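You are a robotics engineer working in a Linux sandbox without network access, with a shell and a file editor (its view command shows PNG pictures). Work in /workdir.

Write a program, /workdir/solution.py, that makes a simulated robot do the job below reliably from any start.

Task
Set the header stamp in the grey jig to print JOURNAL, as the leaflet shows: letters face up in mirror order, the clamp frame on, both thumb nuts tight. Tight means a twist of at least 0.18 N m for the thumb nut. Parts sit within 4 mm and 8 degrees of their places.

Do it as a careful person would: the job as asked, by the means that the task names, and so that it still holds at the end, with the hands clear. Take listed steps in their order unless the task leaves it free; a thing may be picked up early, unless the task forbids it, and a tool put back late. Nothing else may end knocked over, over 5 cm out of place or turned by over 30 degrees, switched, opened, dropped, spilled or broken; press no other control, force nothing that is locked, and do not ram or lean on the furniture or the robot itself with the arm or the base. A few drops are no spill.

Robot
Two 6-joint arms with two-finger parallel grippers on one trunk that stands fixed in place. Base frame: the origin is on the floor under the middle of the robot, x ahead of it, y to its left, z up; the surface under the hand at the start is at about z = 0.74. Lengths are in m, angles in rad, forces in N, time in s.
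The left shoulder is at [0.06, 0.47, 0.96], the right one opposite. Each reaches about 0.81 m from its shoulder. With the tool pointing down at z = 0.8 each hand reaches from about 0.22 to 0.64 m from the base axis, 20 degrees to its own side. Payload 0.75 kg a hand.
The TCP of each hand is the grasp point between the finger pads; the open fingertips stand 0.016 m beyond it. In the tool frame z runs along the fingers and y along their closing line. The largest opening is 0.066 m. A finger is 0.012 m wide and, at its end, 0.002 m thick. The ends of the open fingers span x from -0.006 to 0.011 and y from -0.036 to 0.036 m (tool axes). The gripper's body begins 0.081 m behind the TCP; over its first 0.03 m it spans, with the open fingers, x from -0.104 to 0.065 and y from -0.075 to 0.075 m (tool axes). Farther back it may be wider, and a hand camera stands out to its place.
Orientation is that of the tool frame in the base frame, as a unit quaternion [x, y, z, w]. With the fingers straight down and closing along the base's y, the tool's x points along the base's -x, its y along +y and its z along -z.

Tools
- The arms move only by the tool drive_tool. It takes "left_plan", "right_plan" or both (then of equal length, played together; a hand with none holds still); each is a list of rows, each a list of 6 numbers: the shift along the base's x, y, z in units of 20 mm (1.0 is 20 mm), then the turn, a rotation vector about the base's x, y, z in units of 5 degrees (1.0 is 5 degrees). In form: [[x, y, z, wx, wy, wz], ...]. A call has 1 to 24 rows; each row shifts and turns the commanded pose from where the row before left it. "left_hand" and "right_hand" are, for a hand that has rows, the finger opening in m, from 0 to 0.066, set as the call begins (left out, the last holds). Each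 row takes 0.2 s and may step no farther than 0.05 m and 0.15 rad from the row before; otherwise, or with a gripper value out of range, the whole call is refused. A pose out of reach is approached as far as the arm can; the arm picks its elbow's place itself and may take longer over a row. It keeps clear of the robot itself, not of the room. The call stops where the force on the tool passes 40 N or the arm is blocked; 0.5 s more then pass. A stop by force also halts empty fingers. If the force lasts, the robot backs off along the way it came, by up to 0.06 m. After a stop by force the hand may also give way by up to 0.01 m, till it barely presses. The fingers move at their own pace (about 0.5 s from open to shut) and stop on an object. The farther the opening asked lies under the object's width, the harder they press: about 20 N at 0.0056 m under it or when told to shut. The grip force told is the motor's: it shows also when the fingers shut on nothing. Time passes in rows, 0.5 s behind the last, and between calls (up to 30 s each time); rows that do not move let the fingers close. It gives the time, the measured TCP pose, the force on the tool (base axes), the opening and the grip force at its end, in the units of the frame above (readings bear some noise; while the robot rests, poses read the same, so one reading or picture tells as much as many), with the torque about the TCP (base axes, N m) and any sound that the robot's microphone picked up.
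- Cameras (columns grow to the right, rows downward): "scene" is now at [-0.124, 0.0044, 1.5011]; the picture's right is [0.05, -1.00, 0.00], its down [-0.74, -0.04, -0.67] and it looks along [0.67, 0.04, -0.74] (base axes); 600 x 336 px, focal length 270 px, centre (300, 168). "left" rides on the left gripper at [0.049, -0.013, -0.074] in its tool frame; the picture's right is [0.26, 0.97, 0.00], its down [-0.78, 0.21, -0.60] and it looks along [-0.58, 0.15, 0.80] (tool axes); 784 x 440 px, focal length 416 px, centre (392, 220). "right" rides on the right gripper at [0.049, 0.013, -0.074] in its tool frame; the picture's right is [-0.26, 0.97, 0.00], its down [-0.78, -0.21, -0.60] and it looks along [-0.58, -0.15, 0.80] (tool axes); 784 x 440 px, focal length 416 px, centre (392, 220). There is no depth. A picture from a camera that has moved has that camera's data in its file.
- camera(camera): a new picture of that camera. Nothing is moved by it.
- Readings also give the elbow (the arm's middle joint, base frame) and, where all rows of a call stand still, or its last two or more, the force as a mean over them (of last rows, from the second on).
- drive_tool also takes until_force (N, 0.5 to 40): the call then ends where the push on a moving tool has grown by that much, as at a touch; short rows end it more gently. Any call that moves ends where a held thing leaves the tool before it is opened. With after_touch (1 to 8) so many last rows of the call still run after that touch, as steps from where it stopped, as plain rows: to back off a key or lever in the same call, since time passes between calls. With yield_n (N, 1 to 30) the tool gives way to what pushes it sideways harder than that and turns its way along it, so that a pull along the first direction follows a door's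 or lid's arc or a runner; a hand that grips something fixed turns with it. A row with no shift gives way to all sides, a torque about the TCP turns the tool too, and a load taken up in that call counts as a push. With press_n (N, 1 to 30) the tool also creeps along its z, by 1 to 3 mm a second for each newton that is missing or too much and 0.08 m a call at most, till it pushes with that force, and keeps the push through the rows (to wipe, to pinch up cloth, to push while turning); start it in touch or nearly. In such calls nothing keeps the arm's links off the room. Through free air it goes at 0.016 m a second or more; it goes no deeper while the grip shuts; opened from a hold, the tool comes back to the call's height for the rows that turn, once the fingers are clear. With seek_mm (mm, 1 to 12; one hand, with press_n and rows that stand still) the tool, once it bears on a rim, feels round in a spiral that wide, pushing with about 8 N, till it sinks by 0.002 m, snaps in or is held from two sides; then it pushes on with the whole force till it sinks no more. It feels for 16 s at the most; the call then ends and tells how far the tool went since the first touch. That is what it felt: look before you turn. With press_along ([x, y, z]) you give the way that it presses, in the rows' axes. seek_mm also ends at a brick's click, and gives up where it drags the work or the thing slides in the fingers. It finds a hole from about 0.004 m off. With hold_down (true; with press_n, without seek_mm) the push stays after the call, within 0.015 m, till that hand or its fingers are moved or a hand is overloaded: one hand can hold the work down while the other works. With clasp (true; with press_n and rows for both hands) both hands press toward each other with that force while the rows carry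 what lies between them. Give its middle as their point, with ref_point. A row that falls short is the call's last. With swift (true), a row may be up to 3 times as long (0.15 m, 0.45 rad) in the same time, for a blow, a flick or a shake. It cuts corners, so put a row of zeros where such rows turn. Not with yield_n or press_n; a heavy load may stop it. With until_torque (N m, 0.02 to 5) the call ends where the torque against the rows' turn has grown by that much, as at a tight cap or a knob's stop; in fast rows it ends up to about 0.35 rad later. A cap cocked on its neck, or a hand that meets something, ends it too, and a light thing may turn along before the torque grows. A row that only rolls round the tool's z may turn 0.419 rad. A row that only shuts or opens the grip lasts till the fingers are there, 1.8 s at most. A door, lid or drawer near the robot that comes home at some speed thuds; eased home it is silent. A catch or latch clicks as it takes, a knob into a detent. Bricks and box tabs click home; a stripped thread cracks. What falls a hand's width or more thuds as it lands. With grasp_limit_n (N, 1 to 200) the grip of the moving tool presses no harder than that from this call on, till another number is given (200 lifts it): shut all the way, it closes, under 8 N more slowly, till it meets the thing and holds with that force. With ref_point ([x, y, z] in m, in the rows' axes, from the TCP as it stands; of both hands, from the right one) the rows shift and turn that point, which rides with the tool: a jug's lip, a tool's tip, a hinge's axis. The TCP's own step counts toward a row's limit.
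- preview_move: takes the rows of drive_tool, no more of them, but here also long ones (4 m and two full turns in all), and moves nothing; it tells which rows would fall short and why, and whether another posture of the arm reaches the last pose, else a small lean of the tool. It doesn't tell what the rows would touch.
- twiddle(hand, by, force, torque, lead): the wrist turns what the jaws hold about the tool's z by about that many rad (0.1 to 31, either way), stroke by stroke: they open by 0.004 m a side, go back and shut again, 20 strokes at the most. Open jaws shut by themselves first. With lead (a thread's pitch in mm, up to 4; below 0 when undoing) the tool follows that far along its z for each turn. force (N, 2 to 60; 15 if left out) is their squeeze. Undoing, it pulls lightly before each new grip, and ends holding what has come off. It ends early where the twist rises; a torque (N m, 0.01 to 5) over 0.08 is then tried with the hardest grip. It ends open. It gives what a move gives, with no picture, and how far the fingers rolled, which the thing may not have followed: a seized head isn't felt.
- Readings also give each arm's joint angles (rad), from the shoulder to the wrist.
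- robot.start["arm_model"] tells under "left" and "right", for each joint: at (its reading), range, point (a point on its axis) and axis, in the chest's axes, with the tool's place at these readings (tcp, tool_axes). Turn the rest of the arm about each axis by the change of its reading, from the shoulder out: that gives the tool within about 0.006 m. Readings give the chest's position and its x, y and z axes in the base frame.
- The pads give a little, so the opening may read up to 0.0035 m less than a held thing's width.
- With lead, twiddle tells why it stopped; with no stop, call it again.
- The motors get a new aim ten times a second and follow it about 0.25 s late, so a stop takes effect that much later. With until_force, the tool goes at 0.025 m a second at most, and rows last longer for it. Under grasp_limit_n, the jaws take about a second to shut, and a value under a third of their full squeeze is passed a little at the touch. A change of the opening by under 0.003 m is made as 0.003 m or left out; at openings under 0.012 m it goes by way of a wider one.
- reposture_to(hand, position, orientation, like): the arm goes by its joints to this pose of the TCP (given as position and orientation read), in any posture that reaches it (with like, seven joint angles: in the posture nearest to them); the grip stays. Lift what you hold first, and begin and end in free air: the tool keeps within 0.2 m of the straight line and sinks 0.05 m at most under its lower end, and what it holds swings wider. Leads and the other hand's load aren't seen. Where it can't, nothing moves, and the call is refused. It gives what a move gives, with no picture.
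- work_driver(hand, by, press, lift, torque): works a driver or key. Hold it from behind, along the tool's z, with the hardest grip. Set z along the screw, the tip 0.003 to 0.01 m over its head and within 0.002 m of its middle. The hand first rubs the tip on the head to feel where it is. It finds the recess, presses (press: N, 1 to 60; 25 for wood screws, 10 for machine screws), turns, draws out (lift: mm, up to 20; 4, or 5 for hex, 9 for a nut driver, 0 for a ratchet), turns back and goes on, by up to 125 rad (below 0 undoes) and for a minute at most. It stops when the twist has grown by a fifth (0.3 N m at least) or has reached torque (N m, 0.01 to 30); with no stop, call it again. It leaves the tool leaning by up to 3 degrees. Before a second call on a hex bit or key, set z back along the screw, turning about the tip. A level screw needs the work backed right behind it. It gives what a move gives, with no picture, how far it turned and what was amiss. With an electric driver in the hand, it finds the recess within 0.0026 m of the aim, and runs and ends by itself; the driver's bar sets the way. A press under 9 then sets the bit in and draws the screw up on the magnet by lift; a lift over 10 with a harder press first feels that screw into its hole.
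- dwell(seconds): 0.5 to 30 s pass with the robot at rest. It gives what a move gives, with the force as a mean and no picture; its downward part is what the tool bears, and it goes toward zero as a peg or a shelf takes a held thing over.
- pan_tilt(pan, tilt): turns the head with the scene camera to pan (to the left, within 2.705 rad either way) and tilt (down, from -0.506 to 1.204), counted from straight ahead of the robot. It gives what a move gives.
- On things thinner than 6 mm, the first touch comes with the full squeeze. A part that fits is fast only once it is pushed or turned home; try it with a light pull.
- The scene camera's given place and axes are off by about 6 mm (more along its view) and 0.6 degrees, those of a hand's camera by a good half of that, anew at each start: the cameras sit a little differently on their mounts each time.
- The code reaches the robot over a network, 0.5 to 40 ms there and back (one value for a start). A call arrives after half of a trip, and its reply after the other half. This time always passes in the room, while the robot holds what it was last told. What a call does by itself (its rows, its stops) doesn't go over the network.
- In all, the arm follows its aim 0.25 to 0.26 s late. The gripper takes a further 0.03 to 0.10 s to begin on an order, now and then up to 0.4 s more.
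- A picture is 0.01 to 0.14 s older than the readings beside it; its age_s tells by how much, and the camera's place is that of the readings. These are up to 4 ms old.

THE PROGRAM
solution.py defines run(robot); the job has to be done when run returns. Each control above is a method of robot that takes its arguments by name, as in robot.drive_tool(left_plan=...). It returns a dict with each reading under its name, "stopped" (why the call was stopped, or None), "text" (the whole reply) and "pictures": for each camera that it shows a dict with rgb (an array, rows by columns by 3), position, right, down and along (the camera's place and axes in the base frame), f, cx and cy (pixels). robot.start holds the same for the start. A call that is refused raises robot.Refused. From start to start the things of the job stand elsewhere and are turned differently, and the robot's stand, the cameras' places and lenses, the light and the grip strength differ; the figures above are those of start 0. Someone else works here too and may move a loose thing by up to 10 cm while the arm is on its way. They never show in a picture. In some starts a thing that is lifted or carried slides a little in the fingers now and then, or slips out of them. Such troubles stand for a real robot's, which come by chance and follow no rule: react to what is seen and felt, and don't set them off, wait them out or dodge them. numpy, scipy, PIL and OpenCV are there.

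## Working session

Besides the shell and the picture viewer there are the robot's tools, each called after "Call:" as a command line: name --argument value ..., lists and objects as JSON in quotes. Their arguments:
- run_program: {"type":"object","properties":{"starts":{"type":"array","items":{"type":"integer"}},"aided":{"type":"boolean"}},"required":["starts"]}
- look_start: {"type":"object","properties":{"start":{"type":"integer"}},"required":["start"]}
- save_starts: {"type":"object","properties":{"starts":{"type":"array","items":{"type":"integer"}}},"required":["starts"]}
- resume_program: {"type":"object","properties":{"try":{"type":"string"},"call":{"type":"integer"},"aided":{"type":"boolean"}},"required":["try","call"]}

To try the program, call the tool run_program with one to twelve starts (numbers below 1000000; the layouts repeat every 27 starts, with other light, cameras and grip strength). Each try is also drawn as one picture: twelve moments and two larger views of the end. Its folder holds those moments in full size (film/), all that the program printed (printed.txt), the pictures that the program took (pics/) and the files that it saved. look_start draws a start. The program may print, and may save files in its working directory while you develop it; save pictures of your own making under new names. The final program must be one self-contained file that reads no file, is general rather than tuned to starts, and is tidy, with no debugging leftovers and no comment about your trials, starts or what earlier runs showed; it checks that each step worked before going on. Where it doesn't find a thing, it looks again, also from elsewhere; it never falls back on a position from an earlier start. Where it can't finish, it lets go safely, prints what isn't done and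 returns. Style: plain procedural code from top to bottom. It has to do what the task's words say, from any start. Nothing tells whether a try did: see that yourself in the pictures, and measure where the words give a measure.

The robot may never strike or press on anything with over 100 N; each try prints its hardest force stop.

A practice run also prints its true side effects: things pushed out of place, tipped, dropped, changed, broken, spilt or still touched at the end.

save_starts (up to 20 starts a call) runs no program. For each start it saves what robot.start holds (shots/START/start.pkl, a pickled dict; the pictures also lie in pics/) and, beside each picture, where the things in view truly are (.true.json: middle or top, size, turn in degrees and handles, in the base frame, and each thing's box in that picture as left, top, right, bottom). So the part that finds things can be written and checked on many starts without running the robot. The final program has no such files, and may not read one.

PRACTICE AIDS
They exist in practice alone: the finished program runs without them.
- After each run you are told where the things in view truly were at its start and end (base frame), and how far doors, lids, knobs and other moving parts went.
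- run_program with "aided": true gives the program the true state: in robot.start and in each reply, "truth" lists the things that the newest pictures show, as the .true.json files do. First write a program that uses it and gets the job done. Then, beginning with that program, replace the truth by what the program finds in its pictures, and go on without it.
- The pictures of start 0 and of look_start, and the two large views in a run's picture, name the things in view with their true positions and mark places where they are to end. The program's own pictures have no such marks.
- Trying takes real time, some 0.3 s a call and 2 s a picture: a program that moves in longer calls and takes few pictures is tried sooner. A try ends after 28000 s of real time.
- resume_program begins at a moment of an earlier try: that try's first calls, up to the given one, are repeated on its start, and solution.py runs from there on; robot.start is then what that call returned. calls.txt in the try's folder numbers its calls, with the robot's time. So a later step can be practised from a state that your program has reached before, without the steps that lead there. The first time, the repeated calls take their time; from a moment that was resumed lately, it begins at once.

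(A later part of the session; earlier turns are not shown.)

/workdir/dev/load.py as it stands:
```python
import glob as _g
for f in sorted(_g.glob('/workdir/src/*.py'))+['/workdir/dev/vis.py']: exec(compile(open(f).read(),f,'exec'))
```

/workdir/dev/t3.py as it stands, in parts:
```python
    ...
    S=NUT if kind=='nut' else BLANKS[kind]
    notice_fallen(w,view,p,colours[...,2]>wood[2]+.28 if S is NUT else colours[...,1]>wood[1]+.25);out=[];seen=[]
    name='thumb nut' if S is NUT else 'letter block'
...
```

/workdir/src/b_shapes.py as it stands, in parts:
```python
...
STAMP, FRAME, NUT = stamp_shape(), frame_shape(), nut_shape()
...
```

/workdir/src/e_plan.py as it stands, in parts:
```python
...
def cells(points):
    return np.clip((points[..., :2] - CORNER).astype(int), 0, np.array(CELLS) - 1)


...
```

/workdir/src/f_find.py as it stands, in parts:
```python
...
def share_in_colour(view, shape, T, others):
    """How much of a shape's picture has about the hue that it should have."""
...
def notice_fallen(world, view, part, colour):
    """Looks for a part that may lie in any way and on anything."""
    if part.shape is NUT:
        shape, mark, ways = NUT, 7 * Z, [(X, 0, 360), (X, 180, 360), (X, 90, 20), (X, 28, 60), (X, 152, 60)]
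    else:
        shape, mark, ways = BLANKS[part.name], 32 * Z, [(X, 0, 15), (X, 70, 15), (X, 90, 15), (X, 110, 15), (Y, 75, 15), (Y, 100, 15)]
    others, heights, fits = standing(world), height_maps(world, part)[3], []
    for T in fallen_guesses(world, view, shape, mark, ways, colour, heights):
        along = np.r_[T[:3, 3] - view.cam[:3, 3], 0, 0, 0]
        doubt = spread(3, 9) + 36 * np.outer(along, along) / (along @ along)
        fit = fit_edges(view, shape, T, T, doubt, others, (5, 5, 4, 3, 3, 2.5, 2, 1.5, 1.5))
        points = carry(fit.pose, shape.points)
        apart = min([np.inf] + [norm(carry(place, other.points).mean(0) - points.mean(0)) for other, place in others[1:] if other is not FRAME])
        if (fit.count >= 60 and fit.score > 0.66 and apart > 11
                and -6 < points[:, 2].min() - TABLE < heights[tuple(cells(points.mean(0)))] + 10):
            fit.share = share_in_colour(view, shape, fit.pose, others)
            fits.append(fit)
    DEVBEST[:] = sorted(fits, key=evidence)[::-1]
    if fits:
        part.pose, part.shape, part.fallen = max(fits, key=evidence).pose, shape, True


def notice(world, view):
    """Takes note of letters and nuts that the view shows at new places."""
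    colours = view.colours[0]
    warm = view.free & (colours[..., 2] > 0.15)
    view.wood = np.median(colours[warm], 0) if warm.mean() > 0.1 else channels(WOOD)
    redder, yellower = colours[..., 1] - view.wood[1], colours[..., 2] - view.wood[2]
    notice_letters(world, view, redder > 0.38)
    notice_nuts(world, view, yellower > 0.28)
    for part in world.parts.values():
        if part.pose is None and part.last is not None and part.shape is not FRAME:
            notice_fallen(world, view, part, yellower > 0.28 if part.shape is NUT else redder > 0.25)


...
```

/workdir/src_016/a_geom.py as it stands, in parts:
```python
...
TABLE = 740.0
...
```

View /workdir/v/a.png

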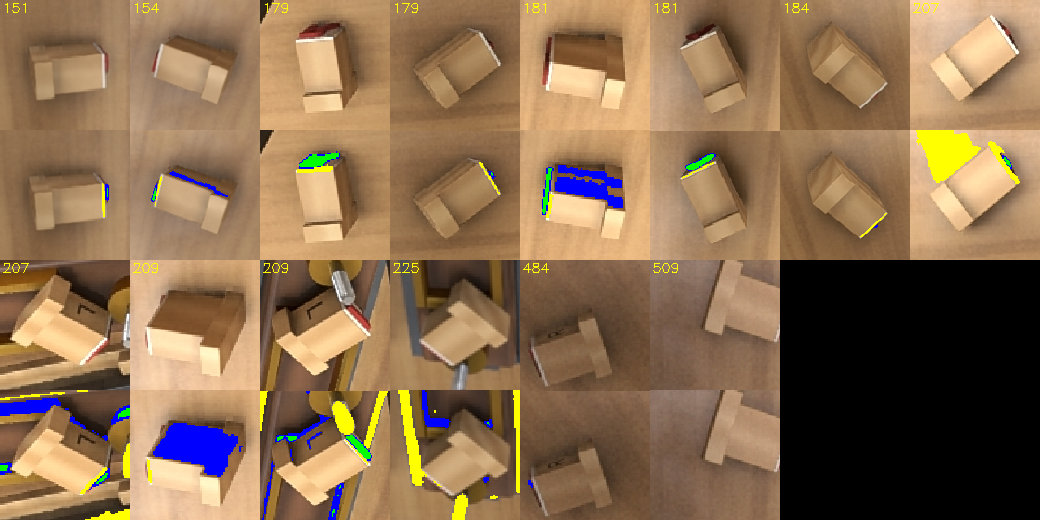

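```bash
cd /workdir && python3 - <<'E'
p='src/f_find.py';s=open(p).read()
s=s.replace('''            notice_fallen(world, view, part, yellower > 0.28 if part.shape is NUT else redder > 0.25)
''','''            notice_fallen(world, view, part, yellower > 0.28 if part.shape is NUT else (redder > 0.25) | plate_rims(view, redder))
''')
s=s.replace('''def notice(world, view):''','''def plate_rims(view, redder):
    """Thin white lines with some red beside them, which is all that a lying letter may show of its face."""
    white = cv2.morphologyEx(cv2.GaussianBlur(np.log(view.rgb[..., 2] + 14), (0, 0), 0.7), cv2.MORPH_TOPHAT, np.ones((7, 7), np.uint8))
    return (white > 0.14) & (cv2.dilate(redder, np.ones((11, 11), np.uint8)) > 0.08)


def notice(world, view):''')
s=s.replace('''        if (fit.count >= 60 and fit.score > 0.66 and apart > 11
                and -6 < points[:, 2].min() - TABLE < heights[tuple(cells(points.mean(0)))] + 10):
            fit.share = share_in_colour(view, shape, fit.pose, others)
''','''        if (fit.count >= 60 and fit.score > 0.68 and apart > 11 and share_in_colour(view, shape, fit.pose, others) > 0.48
                and -6 < points[:, 2].min() - TABLE < heights[tuple(cells(points.mean(0)))] + 10):
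            fit.share = share_in_colour(view, shape, fit.pose, others)
''')
open(p,'w').write(s)
p='dev/t3.py';s=open(p).read()
s=s.replace("else colours[...,1]>wood[1]+.25)","else (colours[...,1]>wood[1]+.25)|plate_rims(view,colours[...,1]-wood[1]))")
open(p,'w').write(s)
E
export OMP_NUM_THREADS=1; ls runs/008_start6/*.pkl | tr '\n' ' '; python3 dev/t3.py 016_start9 runs/016_start9/state_end.pkl R 149 151 154 179 181 184 193 200 207 209 215 223 225 228 > v/R.txt & python3 dev/t3.py 008_start6 $(ls runs/008_start6/state_*.pkl | sort -V | tail -1) R 456 484 509; wait; cat v/R.txt
```

```text
runs/008_start6/state_118.pkl runs/008_start6/state_195.pkl runs/008_start6/state_288.pkl runs/008_start6/state_342.pkl runs/008_start6/views.pkl 456 11s [] 
484 8s [90] 0.87 n97 c0.98 [e15 90/90]
509 20s [90] 0.90 n69 c0.97 [e15 91/90]
149 13s [] 0.70 n60 c0.65 X
151 9s [100] 0.83 n97 c0.98 [e1 99/100]
154 10s [100] 0.79 n97 c0.97 [e3 96/100]
179 16s [100, 100] 0.83 n94 c0.89 [e2 99/100] | 0.78 n97 c0.98 [e2 100/100] | 0.74 n61 c0.64 X
181 11s [100, 100] 0.88 n94 c0.95 [e2 100/100] | 0.71 n97 c0.92 [e3 96/100]
184 4s [100] 0.72 n84 c1.00 [e5 102/100]
193 15s [73, 90] 0.87 n92 c0.98 [e1 89/90] | 0.80 n94 c0.86 [e2 73/73]
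200 1s [] 
207 12s [73, 100, 90] 0.91 n89 c0.98 [e2 89/90] | 0.86 n94 c0.86 [e3 73/73]
209 15s [100, 73, 90] 0.88 n96 c0.89 [e2 100/100] | 0.86 n89 c0.96 [e2 72/73] | 0.81 n82 c0.89 [e2 91/90]
215 1s [] 
223 12s [] 
225 12s [90] 0.78 n88 c1.00 [e4 88/90]
228 8s [] 0.73 n94 c0.63 X
```

```bash
cd /workdir && grep -h -E "PART|grip |plan " runs/015_start9/log.txt runs/015_start22/log.txt | cut -c1-190 | grep -v "plan" ; ls runs
```

```text
[52 128s] PART J real 148s cpu 31s
[61 149s]   grip True score 0.82 alike 0.79 n 65 moved 0.6 -0.2 -0.2 0.1 0.5 -0.3 gap 18.9 | truth-est [7.6 2.7 1.2] yaw 0.4 tilt 1
[76 176s]   grip True score 0.78 alike 0.78 n 70 moved 0.2 -0.2 -0.1 -0.2 -0.4 0.0 gap 18.9 | truth-est [7.6 1.7 0.3] yaw 0.2 tilt 0
[88 192s] PART O real 223s cpu 37s
[96 208s]   grip True score 0.66 alike 0.87 n 81 moved 0.3 0.6 0.1 0.4 0.0 0.1 gap 18.9 | truth-est [7.5 2.2 0.3] yaw -0.2 tilt 0
[108 225s] PART U real 262s cpu 40s
[115 236s]   grip True score 0.67 alike 0.89 n 81 moved 0.3 0.6 -1.1 2.4 1.0 0.1 gap 18.9 | truth-est [7.2 1.5 0.3] yaw 0.0 tilt 2
[124 247s] PART R real 292s cpu 43s
[131 260s]   grip True score 0.67 alike 0.91 n 72 moved -0.3 0.0 0.6 0.0 -1.0 0.3 gap 18.9 | truth-est [7.3 2.4 0.1] yaw -0.8 tilt 1
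[139 273s]   grip True score 0.63 alike 0.90 n 71 moved -0.1 0.1 0.1 0.0 0.1 0.1 gap 18.9 | truth-est [ 6.1  1.6 -1.3] yaw -1.2 tilt 2
[145 283s]   grip True score 0.64 alike 0.90 n 71 moved -0.0 -0.0 -0.2 -0.0 0.0 -0.1 gap 18.9 | truth-est [ 4.4 -0.8 -1. ] yaw -0.7 tilt 1
[149 290s]   grip True score 0.63 alike 0.90 n 71 moved -0.0 -0.0 -0.1 0.1 0.1 -0.0 gap 18.9 | truth-est [ 5.9  0.9 -1.1] yaw -0.2 tilt 1
[152 294s]   grip True score 0.63 alike 0.90 n 72 moved -0.1 0.0 0.2 -0.1 0.1 0.2 gap 18.9 | truth-est [ 6.4  1.8 -0.7] yaw -1.2 tilt 1
[157 307s]   grip True score 0.59 alike 0.87 n 69 moved 0.0 -0.0 0.8 0.2 0.4 -0.3 gap 18.9 | truth-est [ 7.1  2.7 -1.1] yaw -0.8 tilt 1
[175 338s]   grip True score 0.71 alike 0.87 n 75 moved -1.0 3.7 -3.7 8.0 -0.3 0.0 gap 18.9 | truth-est [7.5 2.2 0.1] yaw -0.0 tilt 7
[178 348s]   grip True score 0.76 alike 0.84 n 75 moved -0.1 0.2 -0.5 -0.2 -0.1 0.1 gap 18.9 | truth-est [8.1 1.9 0.5] yaw -0.4 tilt 0
[192 372s]   grip True score 0.72 alike 0.91 n 61 moved 0.1 -0.4 -0.2 0.3 0.5 0.2 gap 18.9 | truth-est [ 7.2  1.2 -0.3] yaw -0.3 tilt 1
[203 389s] PART N real 456s cpu 60s
[211 408s]   grip True score 0.83 alike 0.93 n 71 moved -0.0 0.0 0.6 -0.3 0.2 -0.1 gap 18.9 | truth-est [ 6.4  5.  -1.3] yaw 0.0 tilt 2
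[217 418s]   grip True score 0.85 alike 0.93 n 82 moved -0.0 0.2 0.2 -0.0 0.1 0.0 gap 18.9 | truth-est [ 5.7  4.  -1.3] yaw -0.0 tilt 0
[222 426s]   grip True score 0.83 alike 0.90 n 75 moved 0.1 0.1 -1.2 0.6 0.4 -0.2 gap 18.9 | truth-est [ 5.   4.9 -2.2] yaw 0.3 tilt 1
[226 432s]   grip True score 0.89 alike 0.91 n 74 moved -0.1 -0.0 -2.5 -0.3 -0.2 0.5 gap 18.9 | truth-est [ 7.   3.8 -1. ] yaw -0.3 tilt 0
[230 439s]   grip True score 0.90 alike 0.91 n 75 moved -0.0 0.2 -1.7 0.3 -0.1 0.4 gap 18.9 | truth-est [ 5.   4.5 -3. ] yaw -0.0 tilt 1
[234 446s]   grip True score 0.91 alike 0.92 n 75 moved 0.1 -0.0 -0.5 0.1 -0.2 -0.4 gap 18.9 | truth-est [7.3 3.4 0. ] yaw 0.1 tilt 2
[248 470s]   grip True score 0.84 alike 0.76 n 101 moved -0.8 -0.5 -0.1 0.1 -0.0 0.8 gap 18.9 | truth-est [ 5.6  4.6 -0.6] yaw -0.6 tilt 2
[253 478s]   grip True score 0.89 alike 0.75 n 103 moved -0.1 1.4 -2.3 2.6 0.1 -1.0 gap 18.9 | truth-est [ 6.   5.2 -0.7] yaw 0.5 tilt 4
[256 484s]   grip True score 0.90 alike 0.74 n 105 moved 0.0 -0.1 -0.4 0.5 0.0 -0.0 gap 18.9 | truth-est [ 6.2  3.9 -0.8] yaw -0.1 tilt 1
[267 498s] PART A real 571s cpu 76s
[276 515s]   grip True score 0.92 alike 0.80 n 94 moved -0.2 0.5 -0.1 0.3 0.3 -0.4 gap 18.9 | truth-est [6.2 3.5 0.3] yaw 0.3 tilt 1
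[283 526s]   grip True score 0.92 alike 0.80 n 94 moved 0.0 -0.2 -0.1 -0.0 -0.0 -0.1 gap 18.9 | truth-est [6.6 3.6 0.3] yaw 0.3 tilt 1
[287 532s]   grip True score 0.92 alike 0.81 n 94 moved 0.0 -0.1 -0.0 -0.0 -0.0 0.1 gap 18.9 | truth-est [ 6.   4.  -0.1] yaw 0.8 tilt 1
[299 548s] PART L real 623s cpu 81s
[308 564s]   grip True score 0.89 alike 0.81 n 85 moved 1.7 -0.5 -2.4 1.0 -0.2 -0.4 gap 18.9 | truth-est [ 6.4  4.1 -0.1] yaw 0.2 tilt 1
[323 588s] PART frame real 665s cpu 86s
[335 616s]   grip True score 0.83 alike 0.15 n 118 moved 0.1 -0.1 -0.0 -0.1 -1.3 0.1 gap 47.5 | truth-est [ 5.7  2.1 -0.8] yaw -0.1 tilt 1
[365 686s]   grip True score 0.77 alike 0.38 n 149 moved 0.1 0.3 0.1 -0.0 -0.3 0.2 gap 39.4 | truth-est [7.6 3.3 0. ] yaw -0.2 tilt 0
[373 700s]   grip True score 0.84 alike 0.36 n 150 moved 0.1 0.0 0.0 0.3 0.2 -0.1 gap 39.4 | truth-est [ 7.2  3.2 -0. ] yaw 0.0 tilt 1
[387 726s] PART first nut real 809s cpu 108s
[401 757s]   grip True score 0.69 alike 0.55 n 102 moved -1.2 1.1 -1.7 1.9 4.9 0.0 gap 24.3 | truth-est [ 8.7  2.8 -1.6] yaw 46.0 tilt 3
[403 762s]   grip True score 0.73 alike 0.56 n 102 moved 0.2 -0.0 -0.1 -0.1 -0.1 0.0 gap 24.3 | truth-est [ 8.6  3.  -0.7] yaw 45.7 tilt 2
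[419 794s]   grip False score 0.26 alike 0.34 n 101 moved 6.3 -2.6 5.1 3.8 10.1 -0.0 gap 24.3 | truth-est [ 0.7  6.5 -8.1] yaw 36.0 tilt 3
[421 798s]   grip False score 0.27 alike 0.34 n 101 moved 6.2 -2.5 5.1 3.9 10.4 -0.0 gap 24.3 | truth-est [ 0.3  6.5 -8.7] yaw 36.1 tilt 3
[428 809s] PART first nut real 906s cpu 125s
[537 972s] PART second nut real 1119s cpu 125s
[546 992s]   grip True score 0.62 alike 0.54 n 102 moved 0.6 0.2 -0.4 -0.2 0.0 0.0 gap 24.8 | truth-est [7.2 2.8 0.6] yaw 31.7 tilt 0
[563 1026s]   grip False score 0.28 alike 0.40 n 116 moved 6.1 -4.8 6.1 5.1 6.6 0.2 gap 25.1 | truth-est [ 0.6 10.5 -7.4] yaw 31.1 tilt 4
[565 1030s]   grip False score 0.30 alike 0.40 n 114 moved 6.0 -4.9 5.7 5.2 6.0 0.0 gap 25.1 | truth-est [ 0.7 10.9 -6.4] yaw 31.3 tilt 4
[568 1035s]   grip False score 0.31 alike 0.39 n 118 moved 6.0 -4.7 5.7 4.4 8.2 0.3 gap 25.1 | truth-est [ 0.8  9.6 -5.6] yaw 31.8 tilt 4
[571 1040s]   grip False score 0.31 alike 0.39 n 114 moved 6.5 -5.1 5.2 4.9 5.9 0.0 gap 25.1 | truth-est [ 0.7 10.8 -5.9] yaw 32.0 tilt 4
[578 1052s] PART second nut real 1247s cpu 139s
[60 143s] PART J real 170s cpu 36s
[67 158s]   grip True score 0.68 alike 0.85 n 75 moved 0.5 -0.6 0.7 -0.3 0.1 -0.3 gap 18.7 | truth-est [0.9 2.7 0.3] yaw 0.3 tilt 0
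[81 182s]   grip True score 0.81 alike 0.79 n 58 moved 0.1 0.2 0.2 -0.6 0.0 0.0 gap 18.7 | truth-est [1.6 2.4 1.2] yaw 0.0 tilt 0
[91 195s] PART O real 234s cpu 46s
[99 210s]   grip True score 0.71 alike 0.81 n 76 moved 0.4 -0.4 0.1 0.4 0.5 -0.3 gap 18.7 | truth-est [1.7 2.1 0.6] yaw 0.2 tilt 0
[110 226s] PART U real 276s cpu 48s
[118 239s]   grip True score 0.55 alike 0.38 n 80 moved 0.1 0.3 -0.3 0.4 0.2 -0.2 gap 18.7 | truth-est [ 1.5  2.6 -1.4] yaw 0.1 tilt 2
[127 249s] PART R real 307s cpu 51s
[136 265s]   grip True score 0.69 alike 0.80 n 80 moved 0.3 0.1 -0.1 0.5 0.1 -0.4 gap 18.7 | truth-est [1.6 3.  0.9] yaw 0.4 tilt 1
[146 277s] PART N real 344s cpu 55s
[163 315s]   grip True score 0.80 alike 0.79 n 91 moved -0.3 -0.3 0.2 -0.1 -0.1 -0.1 gap 18.7 | truth-est [0.6 2.4 1. ] yaw 0.3 tilt 0
[178 342s]   grip True score 0.81 alike 0.80 n 91 moved 0.6 0.4 0.5 0.3 -0.5 0.1 gap 18.7 | truth-est [1.1 2.9 0.8] yaw -0.1 tilt 0
[187 353s] PART A real 427s cpu 71s
[196 372s]   grip True score 0.86 alike 0.81 n 83 moved -0.4 -0.3 0.2 -0.1 0.5 0.2 gap 18.7 | truth-est [ 1.3  3.  -0.6] yaw -0.5 tilt 2
[208 388s] PART L real 462s cpu 75s
[217 404s]   grip True score 0.63 alike 0.69 n 63 moved -1.4 -0.2 1.1 0.7 -0.7 0.4 gap 18.7 | truth-est [-0.   3.1  0.1] yaw -1.3 tilt 2
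[226 417s] PART frame real 490s cpu 79s
[236 440s]   grip True score 0.81 alike 0.31 n 146 moved 1.8 0.3 -0.7 -0.2 -0.3 0.0 gap 39.3 | truth-est [1.1 2.7 0.7] yaw -0.1 tilt 0
[256 471s]   grip True score 0.82 alike 0.32 n 173 moved -0.1 1.5 1.2 0.0 -0.2 0.0 gap 39.3 | truth-est [0.7 2.2 0.7] yaw -0.1 tilt 1
[267 486s] PART first nut real 559s cpu 87s
[276 507s]   grip True score 0.74 alike 0.21 n 89 moved 0.8 0.3 1.1 -0.6 -1.0 -0.0 gap 24.2 | truth-est [0.8 2.5 0.5] yaw -80.0 tilt 0
[291 535s]   grip True score 0.70 alike 0.09 n 99 moved -0.1 0.8 -0.2 -0.1 2.7 0.1 gap 24.2 | truth-est [1.3 1.9 0.3] yaw -82.1 tilt 1
[298 543s] PART first nut real 617s cpu 93s
[405 701s] PART second nut real 791s cpu 94s
[414 726s]   grip True score 0.72 alike -0.07 n 101 moved -0.4 0.2 -0.1 0.7 1.6 -0.0 gap 25.0 | truth-est [ 1.9  1.9 -0.7] yaw 78.8 tilt 2
[429 752s]   grip True score 0.75 alike 0.14 n 94 moved -0.3 -0.9 0.2 1.1 -0.9 -0.0 gap 24.7 | truth-est [ 2.1  1.8 -1.8] yaw 79.1 tilt 0
[437 765s]   grip True score 0.71 alike 0.15 n 94 moved -0.0 -0.1 0.1 -0.2 0.0 0.0 gap 24.7 | truth-est [ 2.3  1.6 -1.8] yaw 79.1 tilt 1
[441 772s]   grip True score 0.73 alike 0.04 n 94 moved -0.1 0.0 0.0 -0.1 0.2 -0.0 gap 24.7 | truth-est [ 2.   1.4 -0.9] yaw 78.8 tilt 2
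[444 776s]   grip True score 0.73 alike 0.09 n 94 moved -0.1 -0.0 0.0 -0.1 0.2 -0.0 gap 24.7 | truth-est [ 2.7  1.4 -2. ] yaw 79.0 tilt 2
[447 781s]   grip True score 0.74 alike 0.19 n 94 moved -0.0 -0.0 -0.1 0.0 0.2 -0.0 gap 24.7 | truth-est [ 1.8  1.1 -1.8] yaw 79.0 tilt 1
[453 796s]   grip True score 0.75 alike 0.07 n 94 moved -0.2 0.1 0.1 0.4 0.9 -0.0 gap 24.7 | truth-est [ 2.   1.9 -0.7] yaw 78.1 tilt 1
[466 816s]   grip True score 0.75 alike 0.23 n 94 moved -0.0 0.4 0.3 0.6 1.2 0.0 gap 24.7 | truth-est [ 1.5  1.5 -1.7] yaw 78.8 tilt 1
[474 826s] PART second nut real 939s cpu 111s
002_start1
004_start0
005_start25
006_start15
006_start17
007_start15
008_start6
009_start6
010_start1
010_start6
011_start1
012_start1
013_start1
014_start1
015_start22
015_start9
016_start9
017_start9
```

```bash
cd /workdir && cat dev/m.py && python3 dev/m.py runs/015_start9/d419_grip.jpg runs/015_start9/d563_grip.jpg runs/015_start22/d444_grip.jpg runs/015_start9/d546_grip.jpg; sed -n '/PART second nut/,/PART second nut/p' runs/015_start22/log.txt | cut -c1-150 | sed -n 30,110p
```

```text
import cv2,numpy as np,sys
ims=[cv2.imread(f) for f in sys.argv[1:]]
while len(ims)%2: ims.append(0*ims[0])
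cv2.imwrite('v/a.png',np.vstack([np.hstack(ims[k:k+2]) for k in range(0,len(ims),2)]))
[427 748s]  plan left left cost 4.1 final True w 25.5 tool in part [ 0.6  1.  19.3] z [-0.07  0.01 -1.  ] x [ 1.  -0.2 -0.1] to 464.1 10.1 792.0 0.0 0
[428 752s]     travel left True [463.  10. 837.] miss 0.3 1.0 -3.9 0.3 0.4 -0.1 gap 24.7
[429 752s]   grip True score 0.75 alike 0.14 n 94 moved -0.3 -0.9 0.2 1.1 -0.9 -0.0 gap 24.7 | truth-est [ 2.1  1.8 -1.8] yaw 79.1 tilt 0
[430 754s]       miss 1.2 2.7 -1.7 0.4 0.3 0.5
[431 756s]       miss -3.1 -3.3 -1.3 0.1 0.0 -0.2
[432 757s]       miss -0.6 1.9 -1.5 0.2 0.3 -0.1
[433 759s]       miss 0.1 -1.6 2.6 -0.3 -0.2 -0.3
[434 761s]       miss -0.7 0.5 -2.8 0.2 0.2 -0.1
[435 762s]       miss 1.2 -1.5 4.0 -0.4 -0.4 -0.1
[435 762s]    line_up False 1.4 -1.6 4.0 -0.4 -0.4 -0.1 z 61.0
[435 762s]  plan left left cost 4.0 final True w 25.5 tool in part [ 0.9 -0.3 19.1] z [-0.07  0.03 -1.  ] x [ 1.  -0.2 -0.1] to 464.1 10.1 792.0 0.0 0
[436 765s]     travel left True [463.  11. 837.] miss -1.2 0.2 -4.6 0.5 0.3 -0.1 gap 24.7
[437 765s]   stamp left True score 0.88 alike 0.00 n 144 seen-model -0.1 0.2 0.1 0.2 0.1 -0.0 rest -0.1 0.2 0.1 0.2 0.1 -0.0
[437 765s]   grip True score 0.71 alike 0.15 n 94 moved -0.0 -0.1 0.1 -0.2 0.0 0.0 gap 24.7 | truth-est [ 2.3  1.6 -1.8] yaw 79.1 tilt 1
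[438 767s]       miss -0.8 0.8 -5.4 0.3 0.1 0.1
[439 769s]    line_up False 2.9 -0.1 8.0 -0.3 -0.4 0.1 z 61.0
[439 769s]  plan left left cost 3.9 final True w 25.5 tool in part [ 0.9 -0.3 19. ] z [-0.07  0.03 -1.  ] x [ 1.  -0.2 -0.1] to 464.0 10.2 792.0 0.0 0
[440 772s]     travel left True [463.  11. 837.] miss 1.1 1.4 2.4 -0.1 0.1 0.1 gap 24.7
[441 772s]   stamp left True score 0.78 alike 0.00 n 157 seen-model 0.1 -0.1 0.1 0.1 0.0 0.0 rest 0.0 -0.0 0.0 0.1 0.0 0.0
[441 772s]   grip True score 0.73 alike 0.04 n 94 moved -0.1 0.0 0.0 -0.1 0.2 -0.0 gap 24.7 | truth-est [ 2.   1.4 -0.9] yaw 78.8 tilt 2
[442 774s]    line_up False 0.9 -3.0 10.3 -0.7 -0.4 0.0 z 61.0
[442 774s]  plan left left cost 4.0 final True w 25.5 tool in part [ 0.9 -0.3 19. ] z [-0.07  0.03 -1.  ] x [ 1.  -0.2 -0.1] to 464.0 10.1 792.0 0.0 0
[443 776s]     travel left True [463.  11. 837.] miss 0.3 -0.5 -0.5 -0.2 0.0 0.0 gap 24.7
[444 776s]   stamp left True score 0.80 alike 0.00 n 155 seen-model -0.1 0.0 0.0 0.0 0.0 0.0 rest -0.1 0.0 0.0 0.0 0.0 0.0
[444 776s]   grip True score 0.73 alike 0.09 n 94 moved -0.1 -0.0 0.0 -0.1 0.2 -0.0 gap 24.7 | truth-est [ 2.7  1.4 -2. ] yaw 79.0 tilt 2
[445 779s]    line_up False 1.6 -3.2 9.6 -0.5 -0.5 -0.2 z 61.0
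[445 779s]  plan left left cost 4.0 final True w 25.5 tool in part [ 0.9 -0.3 18.9] z [-0.07  0.03 -1.  ] x [ 1.  -0.2 -0.1] to 464.0 10.1 792.0 0.0 0
[446 781s]     travel left True [463.  11. 837.] miss 1.3 0.7 -2.6 0.3 0.1 0.0 gap 24.7
[447 781s]   stamp left True score 0.76 alike 0.00 n 147 seen-model 0.3 0.1 0.3 0.1 -0.1 0.0 rest 0.2 0.1 0.3 0.1 -0.1 0.0
[447 781s]   grip True score 0.74 alike 0.19 n 94 moved -0.0 -0.0 -0.1 0.0 0.2 -0.0 gap 24.7 | truth-est [ 1.8  1.1 -1.8] yaw 79.0 tilt 1
[448 783s]       miss -0.1 0.0 2.4 0.1 -0.1 -0.0
[448 783s]    line_up True -0.0 0.0 2.4 0.1 -0.1 -0.0 z 61.0
[449 784s]    sink 0.7 -1.3 8.6 -0.4 -0.5 -0.2 in stamp 0.7 90.8 59.6 -0.8 0.4 149.8
[450 788s]    swing 16 [2. 0. 0.] in stamp -0.0 87.5 59.6 -1.1 0.9 149.9
[451 792s]    swing 16 [3.5 0.  0. ] in stamp 1.6 89.2 59.4 -1.6 0.6 150.0
[451 792s]  plan left left cost 11.0 final False w 25.5 tool in part [ 0.9 -0.3 19. ] z [-0.08  0.02 -1.  ] x [ 1.  -0.2 -0.1] to 365.0 -5.0 740.0 0.0
[452 796s]     travel left True [364.  -5. 784.] miss 1.9 -1.7 12.1 -0.7 -1.0 -0.1 gap 24.7
[453 796s]   grip True score 0.75 alike 0.07 n 94 moved -0.2 0.1 0.1 0.4 0.9 -0.0 gap 24.7 | truth-est [ 2.   1.9 -0.7] yaw 78.1 tilt 1
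[454 798s]       miss -0.8 1.1 0.1 0.0 -0.2 -0.0
[454 798s]    line_up True -0.8 1.1 0.1 0.0 -0.2 -0.0 z 5.0
[455 798s]    sink -1.0 1.3 1.6 0.2 -0.0 -0.0 in stamp -100.0 78.3 0.6 -0.0 -0.3 170.0
[456 799s]    fingers 40.5 -> 40.8 force 0.1
[457 802s]     travel left True [364.  -5. 784.] miss 0.7 -1.6 2.0 0.0 -0.2 -0.0 gap 40.8
[458 803s]    fingers 66.0 -> 65.8 force 0.0
[459 803s]   stamp left True score 0.88 alike 0.00 n 114 seen-model -0.1 -0.0 0.5 0.1 -0.1 0.1 rest -0.1 -0.0 0.4 0.1 -0.1 0.1
[459 803s]   refind second nut True score 0.77 alike 0.82 n 139 moved -0.1 -0.2 -0.1 0.1 0.3 0.0 | truth-est [ 1.   1.9 -1. ] yaw 79.0 tilt 0
[459 803s]  SEATED second nut False -100.1 -14.0 -51.5 0.4 -0.4 170.0 in stamp -100.1 78.1 0.5 0.4 -0.4 170.0
[459 803s]  plan second nut left cost 3.9 final True w 25.5 tool in part [ 0.6 -0.5 19.6] z [-0.05  0.04 -1.  ] x [ 0.8 -0.6 -0.1] to 464.0 10.1 792.0
[460 808s]     travel left True [361.   0. 830.] miss -2.4 1.9 -1.9 -0.1 0.1 -0.0 gap 65.8
[461 808s]   stamp left True score 0.80 alike 0.00 n 155 seen-model -0.1 -0.1 -0.2 0.1 -0.0 -0.0 rest -0.1 -0.1 -0.2 0.0 -0.0 -0.0
[461 808s]   refind second nut True score 0.84 alike 0.73 n 139 moved 0.2 0.1 -0.5 -0.1 0.2 0.0 | truth-est [ 0.8  1.9 -0.5] yaw 79.0 tilt 0
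[462 810s]       miss 1.2 -0.6 2.2 0.0 0.1 0.0
[462 810s]    line_up True 1.1 -0.6 2.2 0.0 0.1 0.0 z 4.0
[463 811s]    sink 1.3 -0.6 -0.0 -0.1 -0.0 -0.0 in stamp -98.6 77.6 -0.0 0.3 -0.2 169.9
[464 812s]    fingers 0 -> 24.7 force 32.9
[464 812s]  plan left left cost 4.4 final True w 25.5 tool in part [-0.6 -0.  18.9] z [-0.05  0.04 -1.  ] x [ 0.8 -0.6 -0.1] to 464.0 10.1 792.0 0.0 0
[465 816s]     travel left True [465.  10. 837.] miss -0.4 0.8 -10.1 0.7 0.9 0.1 gap 24.7
[466 816s]   grip True score 0.75 alike 0.23 n 94 moved -0.0 0.4 0.3 0.6 1.2 0.0 gap 24.7 | truth-est [ 1.5  1.5 -1.7] yaw 78.8 tilt 1
[467 817s]       miss -1.5 -1.5 4.8 -0.2 -0.1 -0.1
[468 819s]       miss 0.9 -2.0 3.3 -0.3 -0.3 -0.1
[469 821s]       miss 0.3 -0.2 0.7 -0.1 -0.1 -0.2
[469 821s]    line_up True 0.3 -0.2 0.7 -0.1 -0.1 -0.2 z 61.0
[470 822s]    sink 0.2 -0.4 2.6 -0.1 -0.4 0.0 in stamp 0.2 91.7 53.6 -0.6 0.1 170.0
[471 823s]    fingers 40.5 -> 40.8 force 0.0
[472 825s]     travel left True [465.  10. 837.] miss -1.0 1.2 0.6 0.0 -0.2 0.0 gap 40.8
[473 826s]    fingers 66.0 -> 65.8 force 0.0
[474 826s]   refind second nut True score 0.72 alike 0.92 n 139 moved -0.2 0.5 -0.6 0.1 0.1 0.0 | truth-est [ 1.1  1.7 -1.6] yaw 74.9 tilt 0
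[474 826s]  SEATED second nut True -0.1 0.1 1.1 -0.5 -0.0 170.0 in stamp -0.1 92.2 53.1 -0.5 -0.0 170.0
[474 826s] DONE second nut True
[474 826s] PART second nut real 939s cpu 111s
```

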